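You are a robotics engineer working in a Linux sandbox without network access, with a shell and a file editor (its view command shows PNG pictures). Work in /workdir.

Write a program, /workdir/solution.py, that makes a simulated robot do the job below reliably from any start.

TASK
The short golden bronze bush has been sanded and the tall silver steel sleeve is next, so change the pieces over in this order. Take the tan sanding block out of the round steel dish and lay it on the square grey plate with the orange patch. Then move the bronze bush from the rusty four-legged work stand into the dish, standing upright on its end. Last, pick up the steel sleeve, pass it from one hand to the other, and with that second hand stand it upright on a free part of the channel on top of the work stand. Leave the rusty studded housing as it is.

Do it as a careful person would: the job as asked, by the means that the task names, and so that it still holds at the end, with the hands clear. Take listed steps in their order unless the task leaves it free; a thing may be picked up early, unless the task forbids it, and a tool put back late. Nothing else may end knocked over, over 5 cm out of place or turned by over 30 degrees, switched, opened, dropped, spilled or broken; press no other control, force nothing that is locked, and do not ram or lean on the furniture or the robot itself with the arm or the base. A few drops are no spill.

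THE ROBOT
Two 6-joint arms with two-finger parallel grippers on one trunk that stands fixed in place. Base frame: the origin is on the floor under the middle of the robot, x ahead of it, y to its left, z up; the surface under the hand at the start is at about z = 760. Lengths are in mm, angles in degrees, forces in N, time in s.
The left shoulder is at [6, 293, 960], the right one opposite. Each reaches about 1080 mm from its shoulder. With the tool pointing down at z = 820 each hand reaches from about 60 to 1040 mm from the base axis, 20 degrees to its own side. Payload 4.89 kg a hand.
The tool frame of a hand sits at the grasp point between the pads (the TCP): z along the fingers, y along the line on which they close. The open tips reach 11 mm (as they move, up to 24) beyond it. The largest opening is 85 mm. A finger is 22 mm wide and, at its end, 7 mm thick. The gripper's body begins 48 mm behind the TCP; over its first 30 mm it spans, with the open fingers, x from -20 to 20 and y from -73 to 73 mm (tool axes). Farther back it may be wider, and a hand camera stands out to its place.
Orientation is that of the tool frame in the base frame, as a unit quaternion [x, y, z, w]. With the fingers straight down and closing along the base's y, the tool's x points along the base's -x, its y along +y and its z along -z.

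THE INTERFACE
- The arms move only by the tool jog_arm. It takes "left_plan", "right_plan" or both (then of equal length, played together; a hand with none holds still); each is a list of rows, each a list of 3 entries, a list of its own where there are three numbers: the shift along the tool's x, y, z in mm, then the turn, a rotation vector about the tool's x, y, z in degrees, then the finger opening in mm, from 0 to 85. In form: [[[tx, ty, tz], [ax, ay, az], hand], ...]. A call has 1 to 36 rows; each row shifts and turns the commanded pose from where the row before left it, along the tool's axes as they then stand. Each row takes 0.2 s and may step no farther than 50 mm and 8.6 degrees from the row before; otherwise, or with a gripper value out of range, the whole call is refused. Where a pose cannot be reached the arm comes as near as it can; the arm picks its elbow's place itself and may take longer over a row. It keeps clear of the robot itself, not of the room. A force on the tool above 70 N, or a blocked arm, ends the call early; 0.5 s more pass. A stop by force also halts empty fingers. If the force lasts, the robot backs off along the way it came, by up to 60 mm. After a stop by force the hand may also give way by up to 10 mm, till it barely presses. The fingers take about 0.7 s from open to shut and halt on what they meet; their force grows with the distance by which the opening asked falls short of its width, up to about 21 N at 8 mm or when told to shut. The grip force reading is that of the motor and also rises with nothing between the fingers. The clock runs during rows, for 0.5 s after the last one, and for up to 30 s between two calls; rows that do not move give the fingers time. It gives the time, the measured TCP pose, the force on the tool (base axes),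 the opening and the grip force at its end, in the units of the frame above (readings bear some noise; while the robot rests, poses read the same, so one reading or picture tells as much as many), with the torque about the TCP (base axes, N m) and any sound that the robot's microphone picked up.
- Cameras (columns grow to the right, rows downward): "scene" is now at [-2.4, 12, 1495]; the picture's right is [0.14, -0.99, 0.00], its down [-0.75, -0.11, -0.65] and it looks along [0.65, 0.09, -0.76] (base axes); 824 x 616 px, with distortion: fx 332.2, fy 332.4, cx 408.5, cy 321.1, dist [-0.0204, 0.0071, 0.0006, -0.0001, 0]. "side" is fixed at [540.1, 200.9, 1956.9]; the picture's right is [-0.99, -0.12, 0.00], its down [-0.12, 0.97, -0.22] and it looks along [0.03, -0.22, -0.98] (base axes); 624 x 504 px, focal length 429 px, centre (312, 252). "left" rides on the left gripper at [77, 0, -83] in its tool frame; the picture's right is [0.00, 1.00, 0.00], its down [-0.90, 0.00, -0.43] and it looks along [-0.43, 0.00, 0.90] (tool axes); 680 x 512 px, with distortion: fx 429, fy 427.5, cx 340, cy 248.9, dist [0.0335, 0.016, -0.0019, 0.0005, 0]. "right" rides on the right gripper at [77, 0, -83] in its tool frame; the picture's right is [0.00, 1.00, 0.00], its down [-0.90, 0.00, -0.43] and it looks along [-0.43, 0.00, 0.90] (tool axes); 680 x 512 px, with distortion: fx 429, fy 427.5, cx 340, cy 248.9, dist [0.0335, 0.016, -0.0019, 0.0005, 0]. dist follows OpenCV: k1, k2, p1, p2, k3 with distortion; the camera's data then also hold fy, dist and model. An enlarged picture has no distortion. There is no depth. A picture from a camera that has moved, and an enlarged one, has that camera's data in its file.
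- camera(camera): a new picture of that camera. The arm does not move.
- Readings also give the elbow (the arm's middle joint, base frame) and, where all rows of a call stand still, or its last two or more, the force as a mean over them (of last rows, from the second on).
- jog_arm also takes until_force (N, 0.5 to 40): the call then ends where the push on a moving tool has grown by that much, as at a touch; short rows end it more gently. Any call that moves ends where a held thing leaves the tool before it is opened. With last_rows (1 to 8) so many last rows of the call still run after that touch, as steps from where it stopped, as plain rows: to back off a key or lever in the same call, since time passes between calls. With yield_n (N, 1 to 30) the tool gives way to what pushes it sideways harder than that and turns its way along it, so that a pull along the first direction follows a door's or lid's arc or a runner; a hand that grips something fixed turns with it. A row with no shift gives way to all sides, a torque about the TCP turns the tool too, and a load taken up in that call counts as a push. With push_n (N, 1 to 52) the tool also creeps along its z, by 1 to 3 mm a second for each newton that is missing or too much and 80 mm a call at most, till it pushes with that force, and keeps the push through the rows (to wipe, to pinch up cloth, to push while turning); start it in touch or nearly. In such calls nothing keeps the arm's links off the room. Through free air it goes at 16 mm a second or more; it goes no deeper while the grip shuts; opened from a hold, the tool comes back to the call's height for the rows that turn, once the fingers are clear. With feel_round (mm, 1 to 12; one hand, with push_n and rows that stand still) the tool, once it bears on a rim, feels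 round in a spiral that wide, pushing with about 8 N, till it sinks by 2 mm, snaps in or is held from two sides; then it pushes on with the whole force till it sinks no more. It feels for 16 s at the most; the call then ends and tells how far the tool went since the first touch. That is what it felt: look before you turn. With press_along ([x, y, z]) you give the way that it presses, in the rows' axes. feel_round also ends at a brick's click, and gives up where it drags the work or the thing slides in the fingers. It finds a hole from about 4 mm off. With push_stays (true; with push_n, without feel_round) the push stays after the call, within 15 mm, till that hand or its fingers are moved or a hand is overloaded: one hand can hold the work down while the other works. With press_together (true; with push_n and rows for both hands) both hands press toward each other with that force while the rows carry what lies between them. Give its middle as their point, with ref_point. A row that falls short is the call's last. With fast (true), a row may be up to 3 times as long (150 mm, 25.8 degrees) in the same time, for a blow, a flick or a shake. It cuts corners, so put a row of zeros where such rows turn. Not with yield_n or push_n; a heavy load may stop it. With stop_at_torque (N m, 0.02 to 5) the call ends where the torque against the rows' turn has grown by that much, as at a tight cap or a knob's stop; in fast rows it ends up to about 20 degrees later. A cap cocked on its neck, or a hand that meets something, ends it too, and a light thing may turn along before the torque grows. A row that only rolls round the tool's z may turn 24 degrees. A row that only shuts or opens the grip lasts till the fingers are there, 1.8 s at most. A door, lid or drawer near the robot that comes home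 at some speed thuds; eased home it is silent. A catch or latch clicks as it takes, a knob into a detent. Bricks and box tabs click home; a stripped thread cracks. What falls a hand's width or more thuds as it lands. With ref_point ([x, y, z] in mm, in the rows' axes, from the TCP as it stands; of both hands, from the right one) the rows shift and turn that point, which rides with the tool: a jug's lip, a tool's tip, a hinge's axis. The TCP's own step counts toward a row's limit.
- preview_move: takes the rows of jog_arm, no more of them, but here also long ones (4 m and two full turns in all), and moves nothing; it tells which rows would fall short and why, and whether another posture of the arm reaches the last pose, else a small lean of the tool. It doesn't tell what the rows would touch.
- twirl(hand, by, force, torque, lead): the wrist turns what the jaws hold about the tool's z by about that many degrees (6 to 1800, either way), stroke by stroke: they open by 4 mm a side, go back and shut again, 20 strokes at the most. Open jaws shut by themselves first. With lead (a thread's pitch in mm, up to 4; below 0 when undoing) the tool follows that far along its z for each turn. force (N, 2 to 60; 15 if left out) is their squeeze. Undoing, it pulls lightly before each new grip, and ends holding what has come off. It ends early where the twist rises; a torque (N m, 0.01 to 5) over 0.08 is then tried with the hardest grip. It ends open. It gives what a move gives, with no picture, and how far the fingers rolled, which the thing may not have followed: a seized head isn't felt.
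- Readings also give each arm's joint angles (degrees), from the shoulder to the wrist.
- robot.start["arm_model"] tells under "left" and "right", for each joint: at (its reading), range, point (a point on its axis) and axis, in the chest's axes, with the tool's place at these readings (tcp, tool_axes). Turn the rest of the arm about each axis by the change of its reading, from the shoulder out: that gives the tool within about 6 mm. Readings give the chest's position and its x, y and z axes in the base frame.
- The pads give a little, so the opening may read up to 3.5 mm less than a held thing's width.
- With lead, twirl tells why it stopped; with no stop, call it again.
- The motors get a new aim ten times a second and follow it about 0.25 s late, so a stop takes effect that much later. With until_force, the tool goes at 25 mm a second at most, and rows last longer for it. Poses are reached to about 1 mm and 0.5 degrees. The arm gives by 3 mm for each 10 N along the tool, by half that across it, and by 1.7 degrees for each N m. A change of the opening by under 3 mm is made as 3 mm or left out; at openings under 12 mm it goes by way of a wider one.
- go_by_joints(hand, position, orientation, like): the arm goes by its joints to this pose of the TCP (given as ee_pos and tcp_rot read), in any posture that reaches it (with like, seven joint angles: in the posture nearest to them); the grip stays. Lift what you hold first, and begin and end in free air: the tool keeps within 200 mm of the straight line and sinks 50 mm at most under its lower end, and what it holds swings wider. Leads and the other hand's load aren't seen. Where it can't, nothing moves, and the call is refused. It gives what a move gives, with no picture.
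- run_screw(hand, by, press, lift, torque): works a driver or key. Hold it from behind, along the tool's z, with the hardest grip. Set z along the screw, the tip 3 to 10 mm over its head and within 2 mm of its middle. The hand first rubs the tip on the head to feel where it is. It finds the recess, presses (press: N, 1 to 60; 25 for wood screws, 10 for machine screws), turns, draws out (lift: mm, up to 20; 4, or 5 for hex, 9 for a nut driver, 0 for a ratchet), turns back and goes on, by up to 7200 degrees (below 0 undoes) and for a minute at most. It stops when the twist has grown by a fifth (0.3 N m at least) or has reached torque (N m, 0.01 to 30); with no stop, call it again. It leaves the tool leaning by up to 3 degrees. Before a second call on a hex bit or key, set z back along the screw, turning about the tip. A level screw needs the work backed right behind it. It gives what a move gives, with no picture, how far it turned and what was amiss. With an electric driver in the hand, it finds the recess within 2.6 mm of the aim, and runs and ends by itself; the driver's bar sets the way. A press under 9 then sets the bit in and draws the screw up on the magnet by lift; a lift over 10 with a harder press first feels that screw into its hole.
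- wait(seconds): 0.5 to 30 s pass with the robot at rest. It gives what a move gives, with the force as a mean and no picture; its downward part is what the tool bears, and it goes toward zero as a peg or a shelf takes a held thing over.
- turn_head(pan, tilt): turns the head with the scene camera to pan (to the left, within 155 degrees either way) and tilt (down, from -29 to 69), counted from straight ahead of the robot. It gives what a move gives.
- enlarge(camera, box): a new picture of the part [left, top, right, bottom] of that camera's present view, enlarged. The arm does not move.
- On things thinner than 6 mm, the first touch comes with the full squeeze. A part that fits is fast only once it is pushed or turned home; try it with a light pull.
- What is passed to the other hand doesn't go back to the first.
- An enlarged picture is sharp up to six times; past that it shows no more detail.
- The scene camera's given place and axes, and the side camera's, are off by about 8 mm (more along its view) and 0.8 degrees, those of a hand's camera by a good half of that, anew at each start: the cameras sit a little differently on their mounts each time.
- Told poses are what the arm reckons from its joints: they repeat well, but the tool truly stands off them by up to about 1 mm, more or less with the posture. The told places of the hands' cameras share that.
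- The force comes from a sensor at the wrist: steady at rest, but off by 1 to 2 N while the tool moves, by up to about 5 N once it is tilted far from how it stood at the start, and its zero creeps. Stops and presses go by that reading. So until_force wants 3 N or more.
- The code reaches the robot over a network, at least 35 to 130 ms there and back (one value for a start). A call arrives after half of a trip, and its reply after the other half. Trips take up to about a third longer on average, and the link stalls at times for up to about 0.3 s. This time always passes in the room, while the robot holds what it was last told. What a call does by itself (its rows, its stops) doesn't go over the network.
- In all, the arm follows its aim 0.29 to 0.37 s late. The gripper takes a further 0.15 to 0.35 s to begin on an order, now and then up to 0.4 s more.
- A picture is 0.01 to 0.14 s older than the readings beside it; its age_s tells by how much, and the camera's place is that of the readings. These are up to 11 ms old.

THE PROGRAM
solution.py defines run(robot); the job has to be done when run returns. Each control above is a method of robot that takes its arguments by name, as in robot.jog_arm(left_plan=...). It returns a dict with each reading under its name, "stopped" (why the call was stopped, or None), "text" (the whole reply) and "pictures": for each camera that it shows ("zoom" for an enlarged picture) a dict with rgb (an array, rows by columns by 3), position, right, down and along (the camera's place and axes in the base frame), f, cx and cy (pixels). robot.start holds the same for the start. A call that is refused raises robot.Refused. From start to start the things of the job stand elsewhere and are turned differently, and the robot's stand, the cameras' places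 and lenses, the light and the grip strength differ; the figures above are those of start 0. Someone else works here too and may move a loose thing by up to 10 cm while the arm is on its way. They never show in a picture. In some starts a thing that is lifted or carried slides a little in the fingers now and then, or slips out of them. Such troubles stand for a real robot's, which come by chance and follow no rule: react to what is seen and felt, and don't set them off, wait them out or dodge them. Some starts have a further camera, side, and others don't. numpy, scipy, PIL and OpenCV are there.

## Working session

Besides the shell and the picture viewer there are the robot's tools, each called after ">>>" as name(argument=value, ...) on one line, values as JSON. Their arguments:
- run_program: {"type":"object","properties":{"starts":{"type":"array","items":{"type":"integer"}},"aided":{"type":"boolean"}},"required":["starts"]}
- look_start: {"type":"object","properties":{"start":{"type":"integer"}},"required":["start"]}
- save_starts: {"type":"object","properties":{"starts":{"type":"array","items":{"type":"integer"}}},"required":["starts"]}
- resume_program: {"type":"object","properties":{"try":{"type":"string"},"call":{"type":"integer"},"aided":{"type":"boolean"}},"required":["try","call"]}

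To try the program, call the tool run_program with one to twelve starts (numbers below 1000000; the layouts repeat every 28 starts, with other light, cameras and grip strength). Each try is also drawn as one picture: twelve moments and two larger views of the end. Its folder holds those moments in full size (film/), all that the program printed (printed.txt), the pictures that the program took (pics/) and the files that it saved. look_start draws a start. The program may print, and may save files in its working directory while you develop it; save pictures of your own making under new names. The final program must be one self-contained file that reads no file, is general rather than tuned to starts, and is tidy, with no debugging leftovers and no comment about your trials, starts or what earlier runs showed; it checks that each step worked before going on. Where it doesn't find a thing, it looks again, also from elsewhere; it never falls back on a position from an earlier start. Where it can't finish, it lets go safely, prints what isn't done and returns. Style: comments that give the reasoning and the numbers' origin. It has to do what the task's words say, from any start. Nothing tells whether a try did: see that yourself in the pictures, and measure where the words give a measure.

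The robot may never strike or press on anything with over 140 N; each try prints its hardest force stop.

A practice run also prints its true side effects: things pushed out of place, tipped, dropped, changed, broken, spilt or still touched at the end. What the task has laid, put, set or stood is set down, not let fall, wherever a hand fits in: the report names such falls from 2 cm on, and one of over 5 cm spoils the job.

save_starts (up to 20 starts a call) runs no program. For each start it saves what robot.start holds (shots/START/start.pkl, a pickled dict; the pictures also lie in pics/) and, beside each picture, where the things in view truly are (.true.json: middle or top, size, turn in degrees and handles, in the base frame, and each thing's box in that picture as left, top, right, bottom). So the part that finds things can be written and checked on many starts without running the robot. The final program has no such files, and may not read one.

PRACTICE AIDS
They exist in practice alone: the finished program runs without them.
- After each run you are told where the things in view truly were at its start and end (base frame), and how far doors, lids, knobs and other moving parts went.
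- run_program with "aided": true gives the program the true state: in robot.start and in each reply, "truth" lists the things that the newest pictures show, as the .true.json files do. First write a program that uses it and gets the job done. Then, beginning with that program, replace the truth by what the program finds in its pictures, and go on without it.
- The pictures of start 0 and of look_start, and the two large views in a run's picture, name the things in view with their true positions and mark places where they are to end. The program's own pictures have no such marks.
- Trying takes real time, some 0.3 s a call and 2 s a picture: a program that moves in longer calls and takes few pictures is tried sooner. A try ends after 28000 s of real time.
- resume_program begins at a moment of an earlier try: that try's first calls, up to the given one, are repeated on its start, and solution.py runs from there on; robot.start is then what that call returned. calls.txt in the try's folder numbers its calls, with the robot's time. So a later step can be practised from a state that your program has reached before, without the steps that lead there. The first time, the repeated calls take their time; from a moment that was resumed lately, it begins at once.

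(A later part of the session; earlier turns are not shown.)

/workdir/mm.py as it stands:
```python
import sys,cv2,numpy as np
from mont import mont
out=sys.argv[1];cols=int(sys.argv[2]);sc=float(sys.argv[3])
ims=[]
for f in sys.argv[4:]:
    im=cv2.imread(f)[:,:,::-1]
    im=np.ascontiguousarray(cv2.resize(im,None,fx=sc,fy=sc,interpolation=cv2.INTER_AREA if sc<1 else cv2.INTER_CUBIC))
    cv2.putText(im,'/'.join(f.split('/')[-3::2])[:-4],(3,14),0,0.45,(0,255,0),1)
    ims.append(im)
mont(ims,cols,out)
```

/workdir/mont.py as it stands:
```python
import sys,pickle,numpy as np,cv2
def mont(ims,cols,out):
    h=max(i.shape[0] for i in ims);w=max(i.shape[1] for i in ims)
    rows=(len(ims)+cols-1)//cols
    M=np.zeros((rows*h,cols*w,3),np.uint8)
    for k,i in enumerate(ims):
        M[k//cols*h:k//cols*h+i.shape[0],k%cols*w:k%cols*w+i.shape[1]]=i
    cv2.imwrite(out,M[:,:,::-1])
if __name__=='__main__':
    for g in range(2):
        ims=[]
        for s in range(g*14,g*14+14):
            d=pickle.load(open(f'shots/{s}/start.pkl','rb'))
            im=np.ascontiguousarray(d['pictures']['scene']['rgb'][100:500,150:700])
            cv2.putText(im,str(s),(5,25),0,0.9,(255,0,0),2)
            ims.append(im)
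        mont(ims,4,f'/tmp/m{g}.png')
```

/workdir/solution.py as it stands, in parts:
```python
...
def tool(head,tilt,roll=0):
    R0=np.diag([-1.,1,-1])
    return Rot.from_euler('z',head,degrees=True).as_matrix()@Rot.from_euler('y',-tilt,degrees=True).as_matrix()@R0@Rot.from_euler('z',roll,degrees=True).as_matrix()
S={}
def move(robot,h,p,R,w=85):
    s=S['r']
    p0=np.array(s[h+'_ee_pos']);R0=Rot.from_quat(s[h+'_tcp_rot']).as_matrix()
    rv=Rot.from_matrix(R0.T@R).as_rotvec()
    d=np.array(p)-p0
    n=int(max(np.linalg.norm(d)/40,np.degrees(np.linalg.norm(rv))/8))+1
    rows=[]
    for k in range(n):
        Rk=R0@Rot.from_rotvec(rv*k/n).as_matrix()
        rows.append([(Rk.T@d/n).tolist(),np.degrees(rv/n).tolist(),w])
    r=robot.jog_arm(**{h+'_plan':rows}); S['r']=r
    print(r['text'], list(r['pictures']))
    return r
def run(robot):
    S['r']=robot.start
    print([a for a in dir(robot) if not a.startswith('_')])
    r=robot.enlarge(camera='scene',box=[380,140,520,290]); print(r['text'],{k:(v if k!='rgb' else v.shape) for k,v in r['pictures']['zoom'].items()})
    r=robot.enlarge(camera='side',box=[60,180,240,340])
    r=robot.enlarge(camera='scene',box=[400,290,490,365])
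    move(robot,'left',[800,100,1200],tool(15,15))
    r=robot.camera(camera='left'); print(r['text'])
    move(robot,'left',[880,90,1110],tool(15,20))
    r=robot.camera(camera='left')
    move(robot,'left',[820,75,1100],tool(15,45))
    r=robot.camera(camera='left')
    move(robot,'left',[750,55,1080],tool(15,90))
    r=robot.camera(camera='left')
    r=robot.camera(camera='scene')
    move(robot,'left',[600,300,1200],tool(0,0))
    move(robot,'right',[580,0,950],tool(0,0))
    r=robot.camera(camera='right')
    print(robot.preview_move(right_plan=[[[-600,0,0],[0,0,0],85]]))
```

View /tmp/a.png

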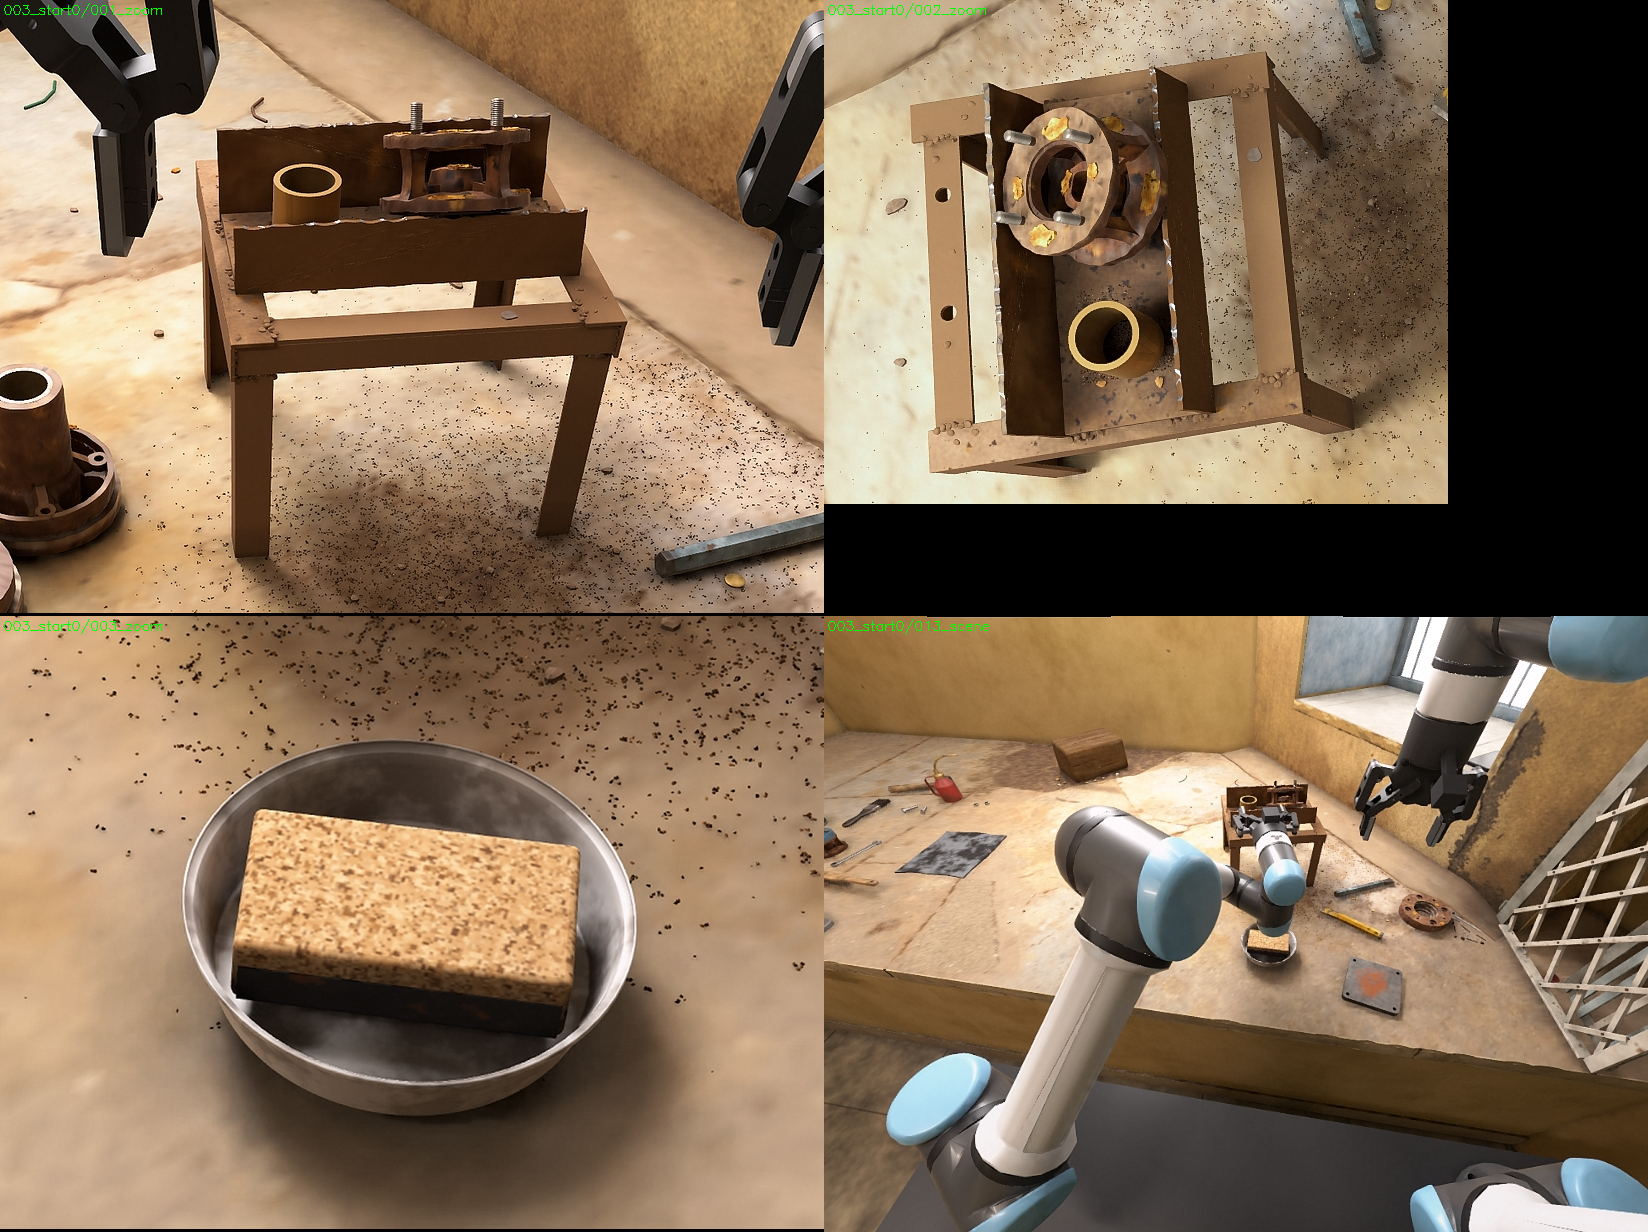

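View /tmp/b.png

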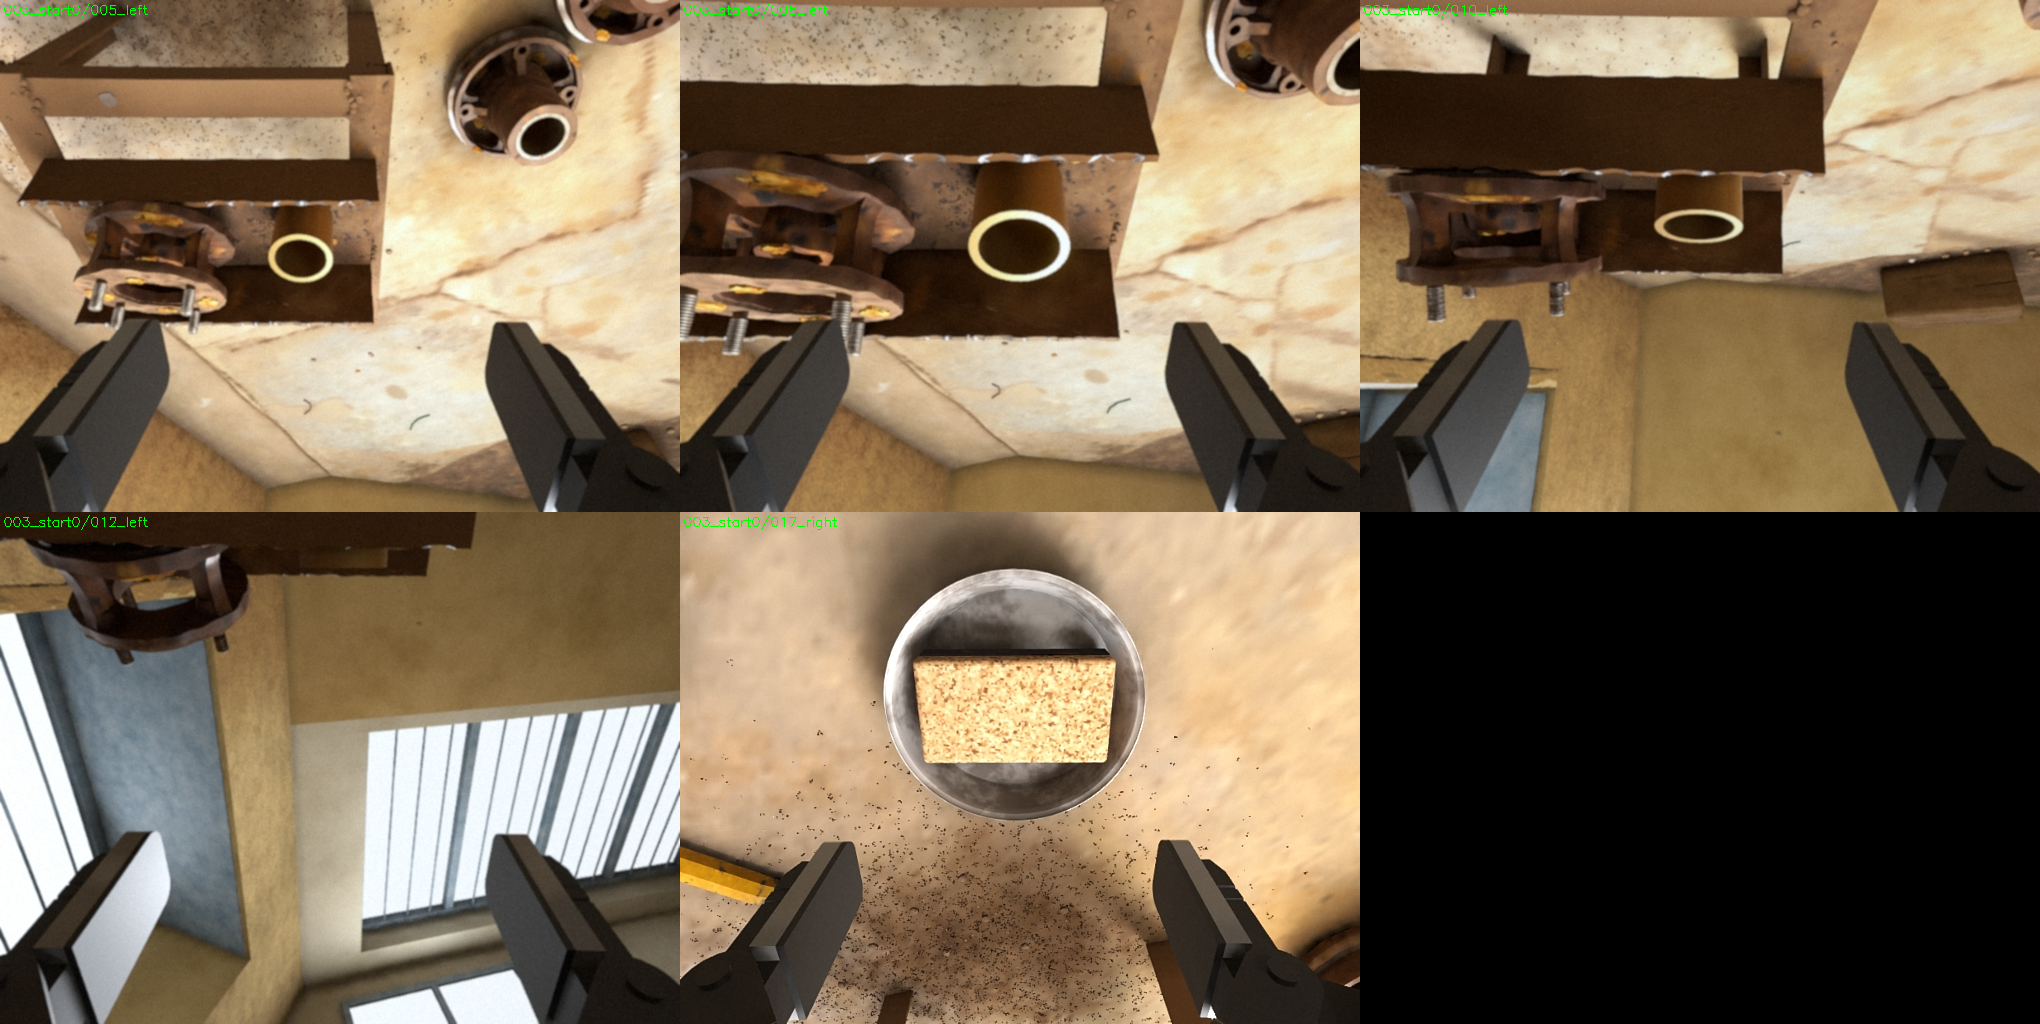

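```bash
cd /workdir; cat > geo.py <<'E'
import json,numpy as np,cv2
np.set_printoptions(precision=1,suppress=True,linewidth=160)
def load(f):
    f=f.replace('.png','')
    c=json.load(open(f+'.json'))
    for k in('position','right','down','along'):c[k]=np.array(c[k])
    c['rgb']=np.ascontiguousarray(cv2.imread(f+'.png')[:,:,::-1]);return c
def K(c):return np.array([[c['f'],0,c['cx']],[0,c.get('fy',c['f']),c['cy']],[0,0,1]])
def ray(c,uv):
    n=cv2.undistortPoints(np.array(uv,float).reshape(-1,1,2),K(c),np.array(c.get('dist',[0]*5),float)).reshape(-1,2)
    d=n[:,:1]*c['right']+n[:,1:]*c['down']+c['along'];return d/np.linalg.norm(d,axis=1)[:,None]
def tri(obs):
    A=np.zeros((3,3));b=np.zeros(3)
    for c,uv in obs:
        d=ray(c,uv)[0];M=np.eye(3)-np.outer(d,d);A+=M;b+=M@c['position']
    return np.linalg.solve(A,b)
def onz(c,uv,z):
    d=ray(c,uv);return c['position']+d*((z-c['position'][2])/d[:,2])[:,None]
E
python3 - <<'E'
from geo import *
P='runs/003_start0/pics/'
a,b,c=[load(P+n) for n in('005_left','008_left','010_left')]
u=np.array([np.cos(np.radians(15)),np.sin(np.radians(15)),0]);v=np.array([-u[1],u[0],0])
def loc(p):return np.array([(p-[951,40,0])@u,(p-[951,40,0])@v,p[2]])
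for n,o in dict(bush=[(300,258),(339,245),(339,226)],nt=[(378,201),(478,158),(466,172)],nb=[(375,160),(463,87),(462,80)],ft=[(374,322),(439,337),(423,273)],fb=[(370,265),(430,250),(420,190)],stud=[(187,313),(165,338),(197,313)]).items():
    p=tri(list(zip((a,b,c),o)));print(n,p,loc(p))
print('bush true',loc(np.array([933,107,1015])))
z=load(P+'002_zoom');s=load(P+'001_zoom')
for n,o in dict(bush=[(307,179),(1103-824,336)],nt=[(234,228),(1182-824,410)],ntr=[(587,210),(1154-824,67)],ft=[(218,130),(1003-824,434)],ftr=[(549,117),(986-824,84)],stud=[(416,104),(1058-824,217)],stud2=[(497,100),(1068-824,134)],fl=[(231,352),(1304-824,414)],fr=[(626,322),(1271-824,60)],htop=[(457,138),(1059-824,182)]).items():
    p=tri(list(zip((s,z),o)));print(n,p,loc(p))
print('housing bottom edge',[loc(p) for p in onz(a,[(234,250),(85,230)],975)])
print('housing top edge',[loc(p) for p in onz(a,[(228,298),(75,280)],1040)])
r=load(P+'017_right')
print(onz(r,[(204,180),(466,180),(335,57),(335,307)],802), onz(r,[(234,147),(436,147),(244,250),(427,250)],808))
E
```

```text
bush [ 928.9  102.3 1011.1] [  -5.2   65.9 1011.1]
nt [ 868.9  147.6 1002.7] [ -51.5  125.2 1002.7]
nb [859.6 145.1 958. ] [-61.1 125.1 958. ]
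ft [ 979.9  178.1 1018.7] [  63.7  125.9 1018.7]
fb [966.5 174.2 960. ] [ 49.7 125.6 960. ]
stud [ 956.8   31.1 1059.5] [   3.3  -10.1 1059.5]
bush true [  -0.    69.4 1015. ]
bush [ 935.3  106.9 1019.2] [   2.2   68.6 1019.2]
nt [ 872.9  150.8 1011.9] [ -46.7  127.3 1011.9]
ntr [ 945.1  -96.4 1005.2] [ -41.  -130.3 1005.2]
ft [ 986.4  181.  1026.5] [  70.7  127.1 1026.5]
ftr [1059.3  -66.2 1018.4] [  77.1 -130.6 1018.4]
stud [ 963.5   34.5 1064.8] [  10.6   -8.6 1064.8]
stud2 [ 966.8  -22.2 1069.6] [  -0.8  -64.2 1069.6]
fl [801.5 141.6 959.4] [-118.1  136.8  959.4]
fr [ 875.  -128.9  960.1] [-117.2 -143.5  960.1]
htop [ 983.3    3.2 1033.2] [  21.7  -43.9 1033.2]
housing bottom edge [array([ 17.1,   3.8, 975. ]), array([  -5.4, -115.4,  975. ])]
housing top edge [array([   8.9,   12.8, 1040. ]), array([ -10.8,  -91.3, 1040. ])]
[[570.9 -74.9 802. ]
 [570.1  69.7 802. ]
 [508.7  -2.5 802. ]
 [654.1  -2.6 802. ]] [[551.3 -55.  808. ]
 [550.8  50.  808. ]
 [611.  -55.4 808. ]
 [610.3  51.  808. ]]
```

```bash
cd /workdir; python3 - <<'E'
import pickle,numpy as np,cv2
from mont import mont
ims=[]
for s in range(0,12):
    d=pickle.load(open(f'shots/{s}/start.pkl','rb'))
    for h in('left','right'):
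        p=d['pictures'][h]
        if s<4: print(s,h,p['rgb'].shape,p['f'],p['cx'],p['cy'],p.get('dist'),np.round(p['position']-d[h+'_ee_pos'],1),p['along'])
        if (s+(h=='left'))%2: ims.append(cv2.resize(p['rgb'],None,fx=.75,fy=.75,interpolation=cv2.INTER_AREA))
    if s<6:print('  scene',d['pictures']['scene']['rgb'].shape,d['pictures']['scene']['f'],d['pictures']['scene']['position'])
mont(ims,4,'/tmp/a.png')
E
```

```text
0 left (512, 680, 3) 429.0 340.0 248.9 [ 0.0335  0.016  -0.0019  0.0005  0.    ] [-76.6  -0.5  83.5] [ 4.289e-01 -1.000e-04 -9.034e-01]
0 right (512, 680, 3) 429.0 340.0 248.9 [ 0.0335  0.016  -0.0019  0.0005  0.    ] [-78.2   0.2  82.9] [ 4.339e-01  7.000e-04 -9.009e-01]
  scene (616, 824, 3) 332.2 [  -2.4   12.  1495. ]
1 left (512, 680, 3) 429.0 340.0 248.9 [ 0.0335  0.016  -0.0019  0.0005  0.    ] [-77.2   0.9  83.2] [ 4.297e-01 -8.000e-04 -9.030e-01]
1 right (512, 680, 3) 429.0 340.0 248.9 [ 0.0335  0.016  -0.0019  0.0005  0.    ] [-75.6   0.4  82.9] [ 0.4301 -0.0036 -0.9028]
  scene (616, 824, 3) 445.1 [ 2.4000e+00 -3.0000e-01  1.5011e+03]
2 left (512, 680, 3) 429.0 340.0 248.9 [ 0.0335  0.016  -0.0019  0.0005  0.    ] [-77.4  -0.5  83.4] [ 4.281e-01  2.000e-04 -9.037e-01]
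2 right (512, 680, 3) 429.0 340.0 248.9 [ 0.0335  0.016  -0.0019  0.0005  0.    ] [-76.9   0.8  83.3] [ 4.283e-01 -1.000e-04 -9.036e-01]
  scene (616, 824, 3) 342.1 [  -5.9  -29.3 1496.3]
3 left (512, 680, 3) 429.0 340.0 248.9 [ 0.0335  0.016  -0.0019  0.0005  0.    ] [-76.4  -0.6  82.9] [ 4.300e-01 -2.000e-04 -9.028e-01]
3 right (512, 680, 3) 429.0 340.0 248.9 [ 0.0335  0.016  -0.0019  0.0005  0.    ] [-78.    0.1  83. ] [ 4.308e-01  6.000e-04 -9.024e-01]
  scene (616, 824, 3) 394.6 [ 5.200e+00 -3.000e-01  1.506e+03]
  scene (616, 824, 3) 348.5 [-1.1000e+00 -2.6700e+01  1.5022e+03]
  scene (616, 824, 3) 425.3 [   4.2   15.1 1506.5]
```

View /tmp/a.png

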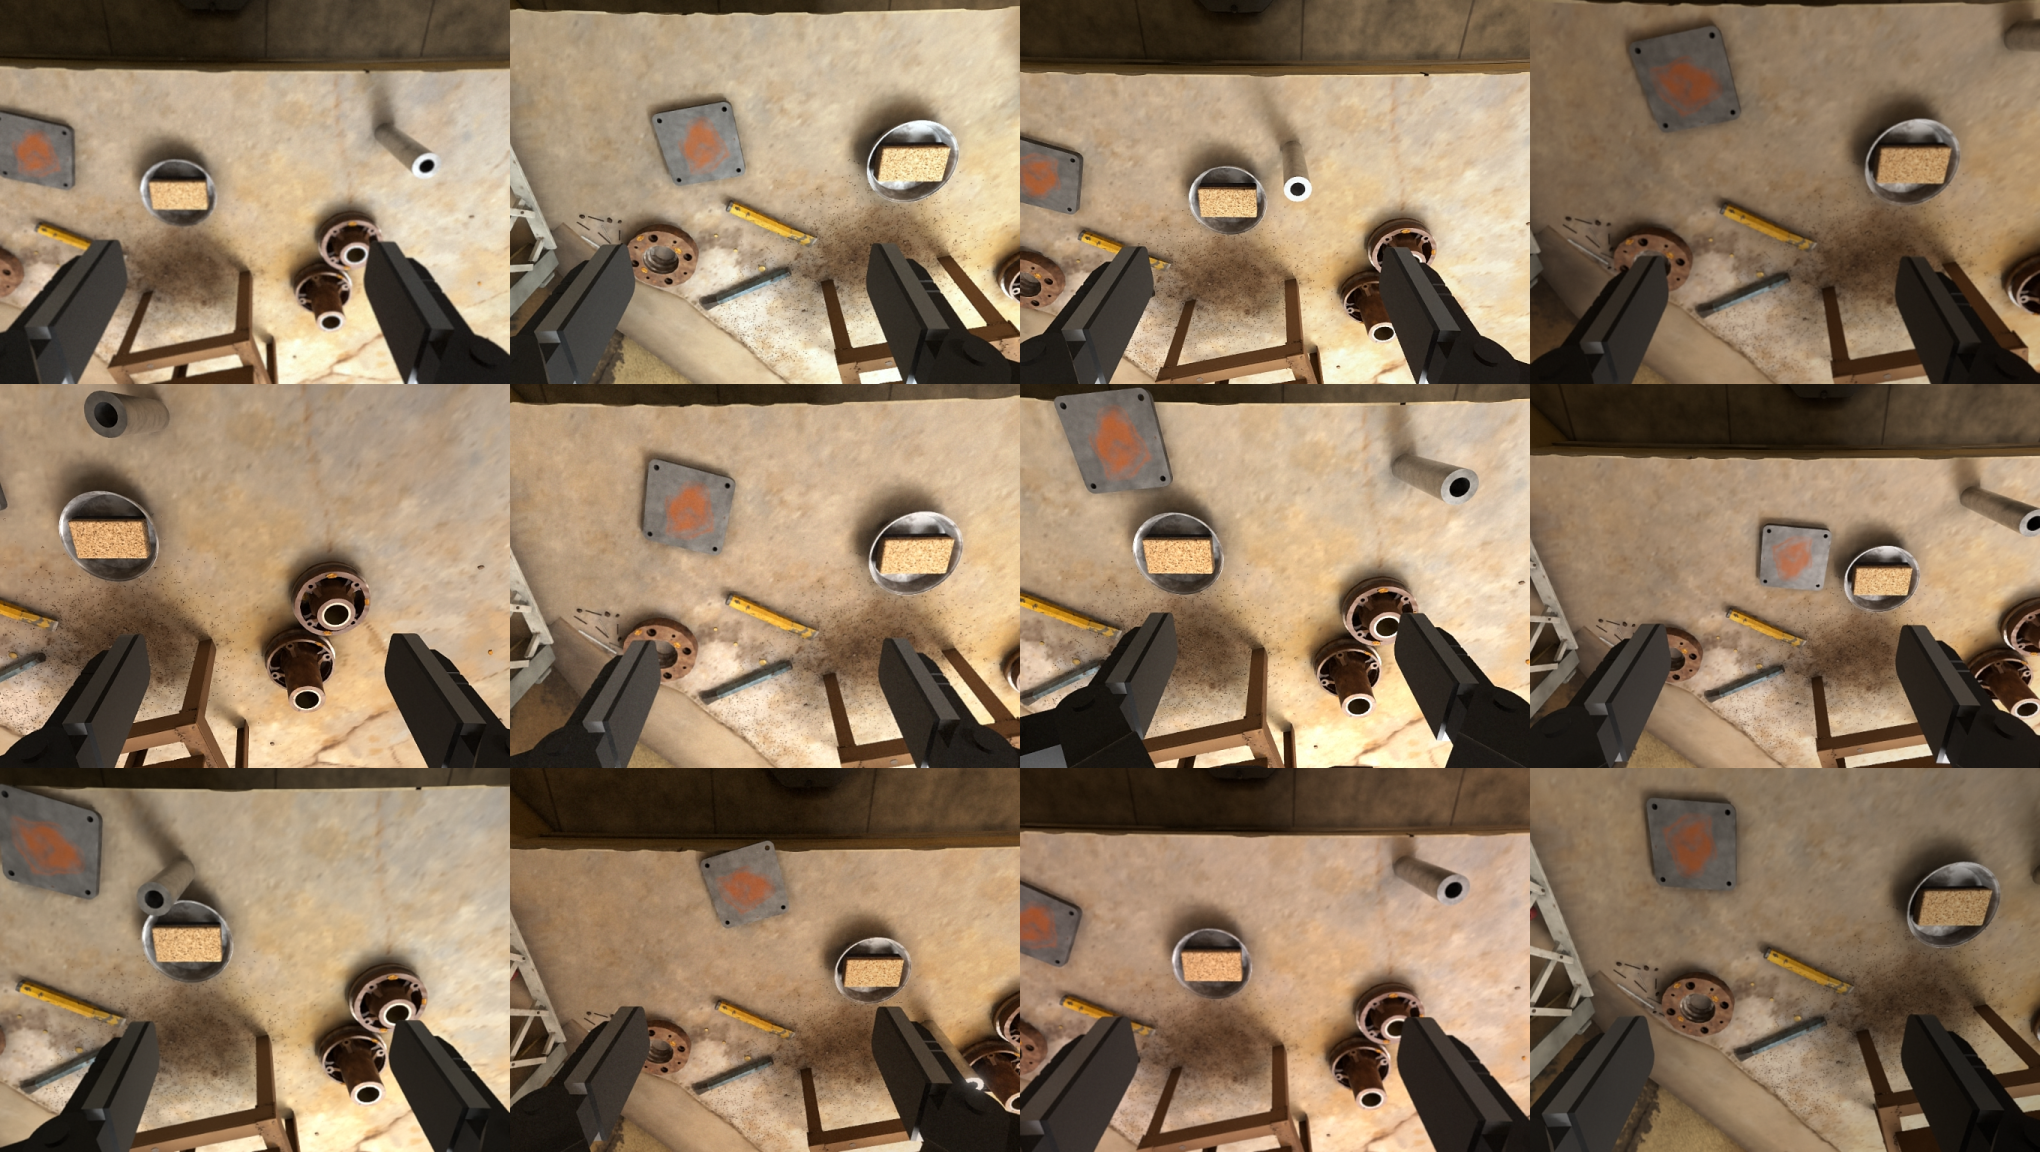

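```bash
cd /workdir; python3 - <<'E'
s=open('solution.py').read()
s=s[:s.index('def run')].replace("print(r['text'], list(r['pictures']))","print(h,r[h+'_ee_pos'],r[h+'_gripper_width'],r['stopped'])")
open('ex_head.py','w').write(s)
s+='''
def run(robot):
    S['r']=robot.start
    move(robot,'right',[450,-300,1230],tool(0,0))
    for p,hd,t in [([620,150,1100],0,0),([660,120,1050],70,0),([660,100,1050],-70,0),([700,120,1100],140,0),([640,100,1100],0,20),([700,100,1150],0,-15)]:
        move(robot,'left',p,tool(hd,t)); robot.camera(camera='left')
    for p,hd,t in [([820,100,1180],15,15),([880,60,1150],15,20),([860,160,1130],-30,20),([870,0,1140],50,30),([900,120,1120],100,0),([900,60,1170],120,-20),([900,100,1170],150,-35),([900,100,1170],190,-40)]:
        move(robot,'left',p,tool(hd,t)); robot.camera(camera='left')
    move(robot,'left',[700,100,1200],tool(90,0))
    move(robot,'left',[450,60,1250],tool(0,0))
    robot.turn_head(pan=5,tilt=20)
    for hd,w in((0,85),(0,45),(90,45)):
        move(robot,'left',[450,60,1380],tool(hd,0),w)
        robot.wait(seconds=1)
        robot.enlarge(camera='scene',box=[290,130,500,350])
'''
open('solution.py','w').write(s)
E
```

```text
(no output)
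```

>>> run_program(starts=[25])

```text
start 25: the program ran to its end; ended at 54 s after 41 calls; force stops 0; side effects: none; picture: runs/004_start25/film.png
truly, at the start (base frame, mm): sanding block middle [530.0, 0.0, 793.0], turned -90.0 degrees; motor base plate middle [412.0, -441.0, 767.0], turned -108.0 degrees; bronze bush middle [883.0, 107.0, 990.0], turned -90.0 degrees; nut dish top [530.0, 0.0, 774.0], turned -90.0 degrees; shaft sleeve middle [668.0, -1.0, 845.0], turned 168.0 degrees; lattice gate middle [526.0, -686.0, 1183.0], turned to 0.0 degrees (shut 32.0, open -35.0)
truly, at the end (base frame, mm): sanding block middle [530.0, 0.0, 793.0], turned -90.0 degrees; motor base plate middle [412.0, -441.0, 767.0], turned -108.0 degrees; bronze bush middle [883.0, 107.0, 990.0], turned -90.0 degrees; nut dish top [530.0, 0.0, 774.0], turned -90.0 degrees; shaft sleeve middle [668.0, -1.0, 845.0], turned 168.0 degrees; lattice gate middle [526.0, -686.0, 1183.0], turned to 0.0 degrees (shut 32.0, open -35.0); slatted gate leaf middle [414.0, -741.0, 1186.0], turned to 0.0 degrees (shut 0.0, open 170.0)
truly, parts that move: lattice gate turns from 32 (shut) to -35 (open) degrees: 0 at the start, 0 to 0 on the way, 0 at the end; slatted gate leaf turns from 0 (shut) to 170 (open) degrees: 0 at the start, 0 to 0 on the way, 0 at the end
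right [450.1, -300.1, 1229.7] 85.2 None
left [620.6, 150.0, 1099.6] 85.2 None
left [660.3, 120.1, 1050.3] 85.2 None
left [659.4, 99.8, 1050.4] 85.2 None
left [691.7, 115.8, 1089.9] 85.2 None
left [691.1, 114.8, 1090.1] 85.2 None
left [691.0, 114.0, 1090.0] 85.2 None
left [691.6, 113.5, 1090.0] 85.2 None
left [691.2, 112.6, 1090.0] 85.2 None
left [860.8, 159.7, 1129.6] 85.2 None
left [866.8, 38.6, 1136.7] 85.2 None
left [866.2, 40.8, 1136.3] 85.2 None
left [865.7, 42.3, 1136.5] 85.2 None
left [866.3, 46.7, 1137.0] 85.2 None
left [894.4, 92.1, 1164.9] 85.2 None
left [699.6, 100.3, 1199.6] 85.2 None
left [449.6, 60.3, 1249.8] 85.2 None
left [450.5, 59.6, 1380.5] 85.2 None
left [450.4, 59.8, 1379.9] 45.2 None
left [450.4, 59.8, 1379.9] 45.2 None
```

```bash
cd /workdir; cat > ex_head.py <<'E'
import numpy as np
from scipy.spatial.transform import Rotation as Rot
def tool(head,tilt):
    return Rot.from_euler('ZY',[head,-tilt],degrees=True).as_matrix()@np.diag([-1.,1,-1])
S={'left':(0,0),'right':(0,0),'wleft':85,'wright':85}
def move(robot,h,p,head=None,tilt=None,w=None,step=40,**kw):
    s=S['r']
    if w is None:w=S['w'+h]
    S['w'+h]=w
    p0=np.array(s[h+'_ee_pos']);R0=Rot.from_quat(s[h+'_tcp_rot']).as_matrix()
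    a0=np.array(S[h],float);a1=np.array([a0[0] if head is None else head,a0[1] if tilt is None else tilt],float)
    d=np.array(p)-p0
    n=int(max(np.linalg.norm(d)/step,np.linalg.norm(a1-a0)/7.5))+1
    rows=[];Rp=R0
    for k in range(1,n+1):
        Rk=tool(*(a0+(a1-a0)*k/n))
        rows.append([(Rp.T@d/n).tolist(),Rot.from_matrix(Rp.T@Rk).as_rotvec(degrees=True).tolist(),w]);Rp=Rk
    for i in range(0,n,36):
        r=robot.jog_arm(**{h+'_plan':rows[i:i+36]},**kw); S['r']=r
    S[h]=a1
    print(r['time_s'],h,np.round(p),r[h+'_ee_pos'],'w',r[h+'_gripper_width'],r[h+'_grasp_force'],'F',r[h+'_ft_force'],r[h+'_moment'],r['stopped'], r.get('sound',''))
    return r
E
cat ex_head.py > solution.py; cat >> solution.py <<'E'
def run(robot):
    S['r']=robot.start
    move(robot,'right',[450,-300,1230])
    for p,hd,t in [([620,150,1100],0,0),([660,120,1050],70,0),([660,100,1050],-70,0),([700,120,1100],140,0),([640,100,1100],0,20),([700,100,1150],0,-15)]:
        move(robot,'left',p,hd,t); robot.camera(camera='left')
    for p,hd,t in [([820,100,1180],15,15),([880,60,1150],15,20),([860,160,1130],-30,20),([870,0,1140],50,30),([880,140,1120],-100,0),([900,100,1170],-150,-30),([880,80,1150],-165,-40)]:
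        move(robot,'left',p,hd,t); robot.camera(camera='left')
    move(robot,'left',[700,100,1200],-90,0)
    move(robot,'left',[450,60,1250],0,0)
    robot.turn_head(pan=5,tilt=15)
    for hd,w in((0,85),(0,45),(90,45)):
        move(robot,'left',[450,60,1330],hd,0,w)
        robot.wait(seconds=1)
        robot.enlarge(camera='scene',box=[300,190,500,390])
E
```

```text
(no output)
```

>>> run_program(starts=[25])

```text
start 25: the program crashed; ended at 33 s after 22 calls; force stops 0; side effects: none; picture: runs/005_start25/film.png
truly, at the start (base frame, mm): sanding block middle [530.0, 0.0, 793.0], turned -90.0 degrees; motor base plate middle [412.0, -441.0, 767.0], turned -108.0 degrees; bronze bush middle [883.0, 107.0, 990.0], turned -90.0 degrees; nut dish top [530.0, 0.0, 774.0], turned -90.0 degrees; shaft sleeve middle [668.0, -1.0, 845.0], turned 168.0 degrees; lattice gate middle [526.0, -686.0, 1183.0], turned to 0.0 degrees (shut 32.0, open -35.0)
truly, at the end (base frame, mm): sanding block middle [530.0, 0.0, 793.0], turned -90.0 degrees; motor base plate middle [412.0, -441.0, 767.0], turned -108.0 degrees; bronze bush middle [883.0, 107.0, 990.0], turned -90.0 degrees; nut dish top [530.0, 0.0, 774.0], turned -90.0 degrees; shaft sleeve middle [668.0, -1.0, 845.0], turned 168.0 degrees; studded suction housing middle [922.0, 3.0, 1022.0], turned -87.0 degrees; scale flake middle [856.0, 132.0, 967.0], turned -70.0 degrees; steel work stand middle [920.0, 42.0, 892.0], turned -75.0 degrees; lattice gate middle [526.0, -686.0, 1183.0], turned to 0.0 degrees (shut 32.0, open -35.0); tall bearing housing middle [794.0, 313.0, 819.0], turned -65.0 degrees; slatted gate leaf middle [414.0, -741.0, 1186.0], turned to 0.0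 degrees (shut 0.0, open 170.0)
truly, parts that move: lattice gate turns from 32 (shut) to -35 (open) degrees: 0 at the start, 0 to 0 on the way, 0 at the end; slatted gate leaf turns from 0 (shut) to 170 (open) degrees: 0 at the start, 0 to 0 on the way, 0 at the end
1.2 right [ 450 -300 1230] [449.9, -300.2, 1229.9] w 85.2 0.1 F [0.2, -0.3, -0.3] [0.03, 0.06, 0.01] None 
3.2 left [ 620  150 1100] [620.7, 150.1, 1099.6] w 85.2 0.0 F [-0.1, -0.5, 0.6] [0.06, -0.02, -0.01] None 
6.2 left [ 660  120 1050] [660.0, 120.4, 1049.4] w 85.2 0.0 F [0.1, 0.3, 0.3] [-0.04, 0.01, 0.0] None 
10.9 left [ 660  100 1050] [659.9, 99.9, 1049.9] w 85.2 0.1 F [-0.1, 0.3, -0.2] [-0.02, -0.01, 0.0] None 
17.6 left [ 700  120 1100] [699.9, 119.7, 1098.8] w 85.2 0.1 F [-0.7, -0.4, -0.1] [0.05, -0.11, -0.01] None 
22.4 left [ 640  100 1100] [639.4, 99.4, 1100.2] w 85.2 0.1 F [0.6, -0.2, 0.9] [0.06, 0.11, 0.0] None 
24.3 left [ 700  100 1150] [699.9, 100.2, 1149.8] w 85.2 0.0 F [-1.2, 0.0, 0.1] [0.01, -0.16, 0.0] None 
26.4 left [ 820  100 1180] [820.0, 99.7, 1179.7] w 85.2 0.1 F [0.3, 0.4, 0.8] [-0.05, 0.05, -0.01] None 
27.7 left [ 880   60 1150] [872.4, 65.1, 1152.5] w 85.2 0.1 F [-0.1, 0.7, 0.6] [-0.1, -0.02, -0.02] None 
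30.0 left [ 860  160 1130] [860.5, 160.1, 1130.5] w 85.2 0.1 F [0.9, -0.7, 1.0] [0.13, 0.14, 0.0] None 
32.9 left [ 870    0 1140] [867.0, 36.1, 1137.9] w 85.2 0.1 F [-0.2, 1.1, 1.3] [-0.14, 0.01, -0.02] None 
Traceback (most recent call last):
  File "solution.py", line 29, in run
    move(robot,'left',p,hd,t); robot.camera(camera='left')
    ~~~~^^^^^^^^^^^^^^^^^^^^^
  File "solution.py", line 19, in move
    r=robot.jog_arm(**{h+'_plan':rows[i:i+36]},**kw); S['r']=r
Refused: row 1 steps farther than a row can; nothing moved
```

```bash
cd /workdir; cat > ba.py <<'E'
from geo import *
import glob,itertools,time
from scipy.spatial.transform import Rotation as Rot
from scipy.optimize import least_squares
def axes(c):return np.array([c['right'],c['down'],c['along']]).T
def corrected(c,x):
    A=axes(c);B=A@Rot.from_rotvec(x[3:],degrees=True).as_matrix()
    return dict(c,position=c['position']+A@x[:3],right=B[:,0],down=B[:,1],along=B[:,2])
def proj(c,P):
    q=(np.atleast_2d(P)-c['position'])@axes(c)
    return cv2.projectPoints(q,np.zeros(3),np.zeros(3),K(c),np.array(c.get('dist',[0]*5),float))[0].reshape(-1,2)
def calib(pics):
    sift=cv2.SIFT_create(2500,contrastThreshold=0.015)
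    F=[sift.detectAndCompute(cv2.cvtColor(c['rgb'],cv2.COLOR_RGB2GRAY),None) for c in pics]
    M=[]
    for i,j in itertools.combinations(range(len(pics)),2):
        m=[a for a,b in cv2.BFMatcher().knnMatch(F[i][1],F[j][1],k=2) if a.distance<0.7*b.distance]
        if not m: continue
        a=np.array([F[i][0][k.queryIdx].pt for k in m]);b=np.array([F[j][0][k.trainIdx].pt for k in m])
        ok=(np.linalg.norm(onz(pics[i],a,760)-onz(pics[j],b,760),axis=1)<25)&(np.linalg.norm(a-b,axis=1)>5)
        M.append((i,j,a[ok],b[ok]))
    def res(x):
        C=[corrected(c,x[:6]) for c in pics]
        return np.concatenate([(onz(C[i],a,x[6])-onz(C[j],b,x[6]))[:,:2].ravel() for i,j,a,b in M if len(a)])
    x=np.r_[np.zeros(6),760]
    for sc in(3,1,.5): x=least_squares(res,x,loss='cauchy',f_scale=sc).x
    r=np.abs(res(x));print('n',len(r)//2,'med',np.median(r),'x',np.round(x,2).tolist())
    return x
if __name__=='__main__':
    fs=sorted(glob.glob('runs/005_start25/pics/*_left.png'));print(fs)
    pics=[load(f) for f in fs]
    t=time.time();x=calib(pics[:7]);print(time.time()-t);calib(pics[1:4]);calib(pics[4:8]);np.save('x25.npy',x)
E
python3 ba.py; python3 mm.py /tmp/a.png 2 1.4 $(ls runs/005_start25/pics/*_left.png | tail -4)
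```

```text
['runs/005_start25/pics/000_left.png', 'runs/005_start25/pics/003_left.png', 'runs/005_start25/pics/006_left.png', 'runs/005_start25/pics/008_left.png', 'runs/005_start25/pics/011_left.png', 'runs/005_start25/pics/013_left.png', 'runs/005_start25/pics/016_left.png', 'runs/005_start25/pics/018_left.png', 'runs/005_start25/pics/020_left.png', 'runs/005_start25/pics/023_left.png', 'runs/005_start25/pics/025_left.png']
n 1728 med 0.6039528736953486 x [0.47, -1.45, 4.21, 0.53, -0.41, 0.27, 759.83]
1.4409589767456055
n 234 med 1.1904998482727294 x [6.49, 646.15, -1305.68, -1.35, -6.33, 16.26, 2330.01]
n 228 med 0.5497082152965618 x [-0.42, -1.37, 3.79, 0.53, -0.33, 0.37, 759.49]
```

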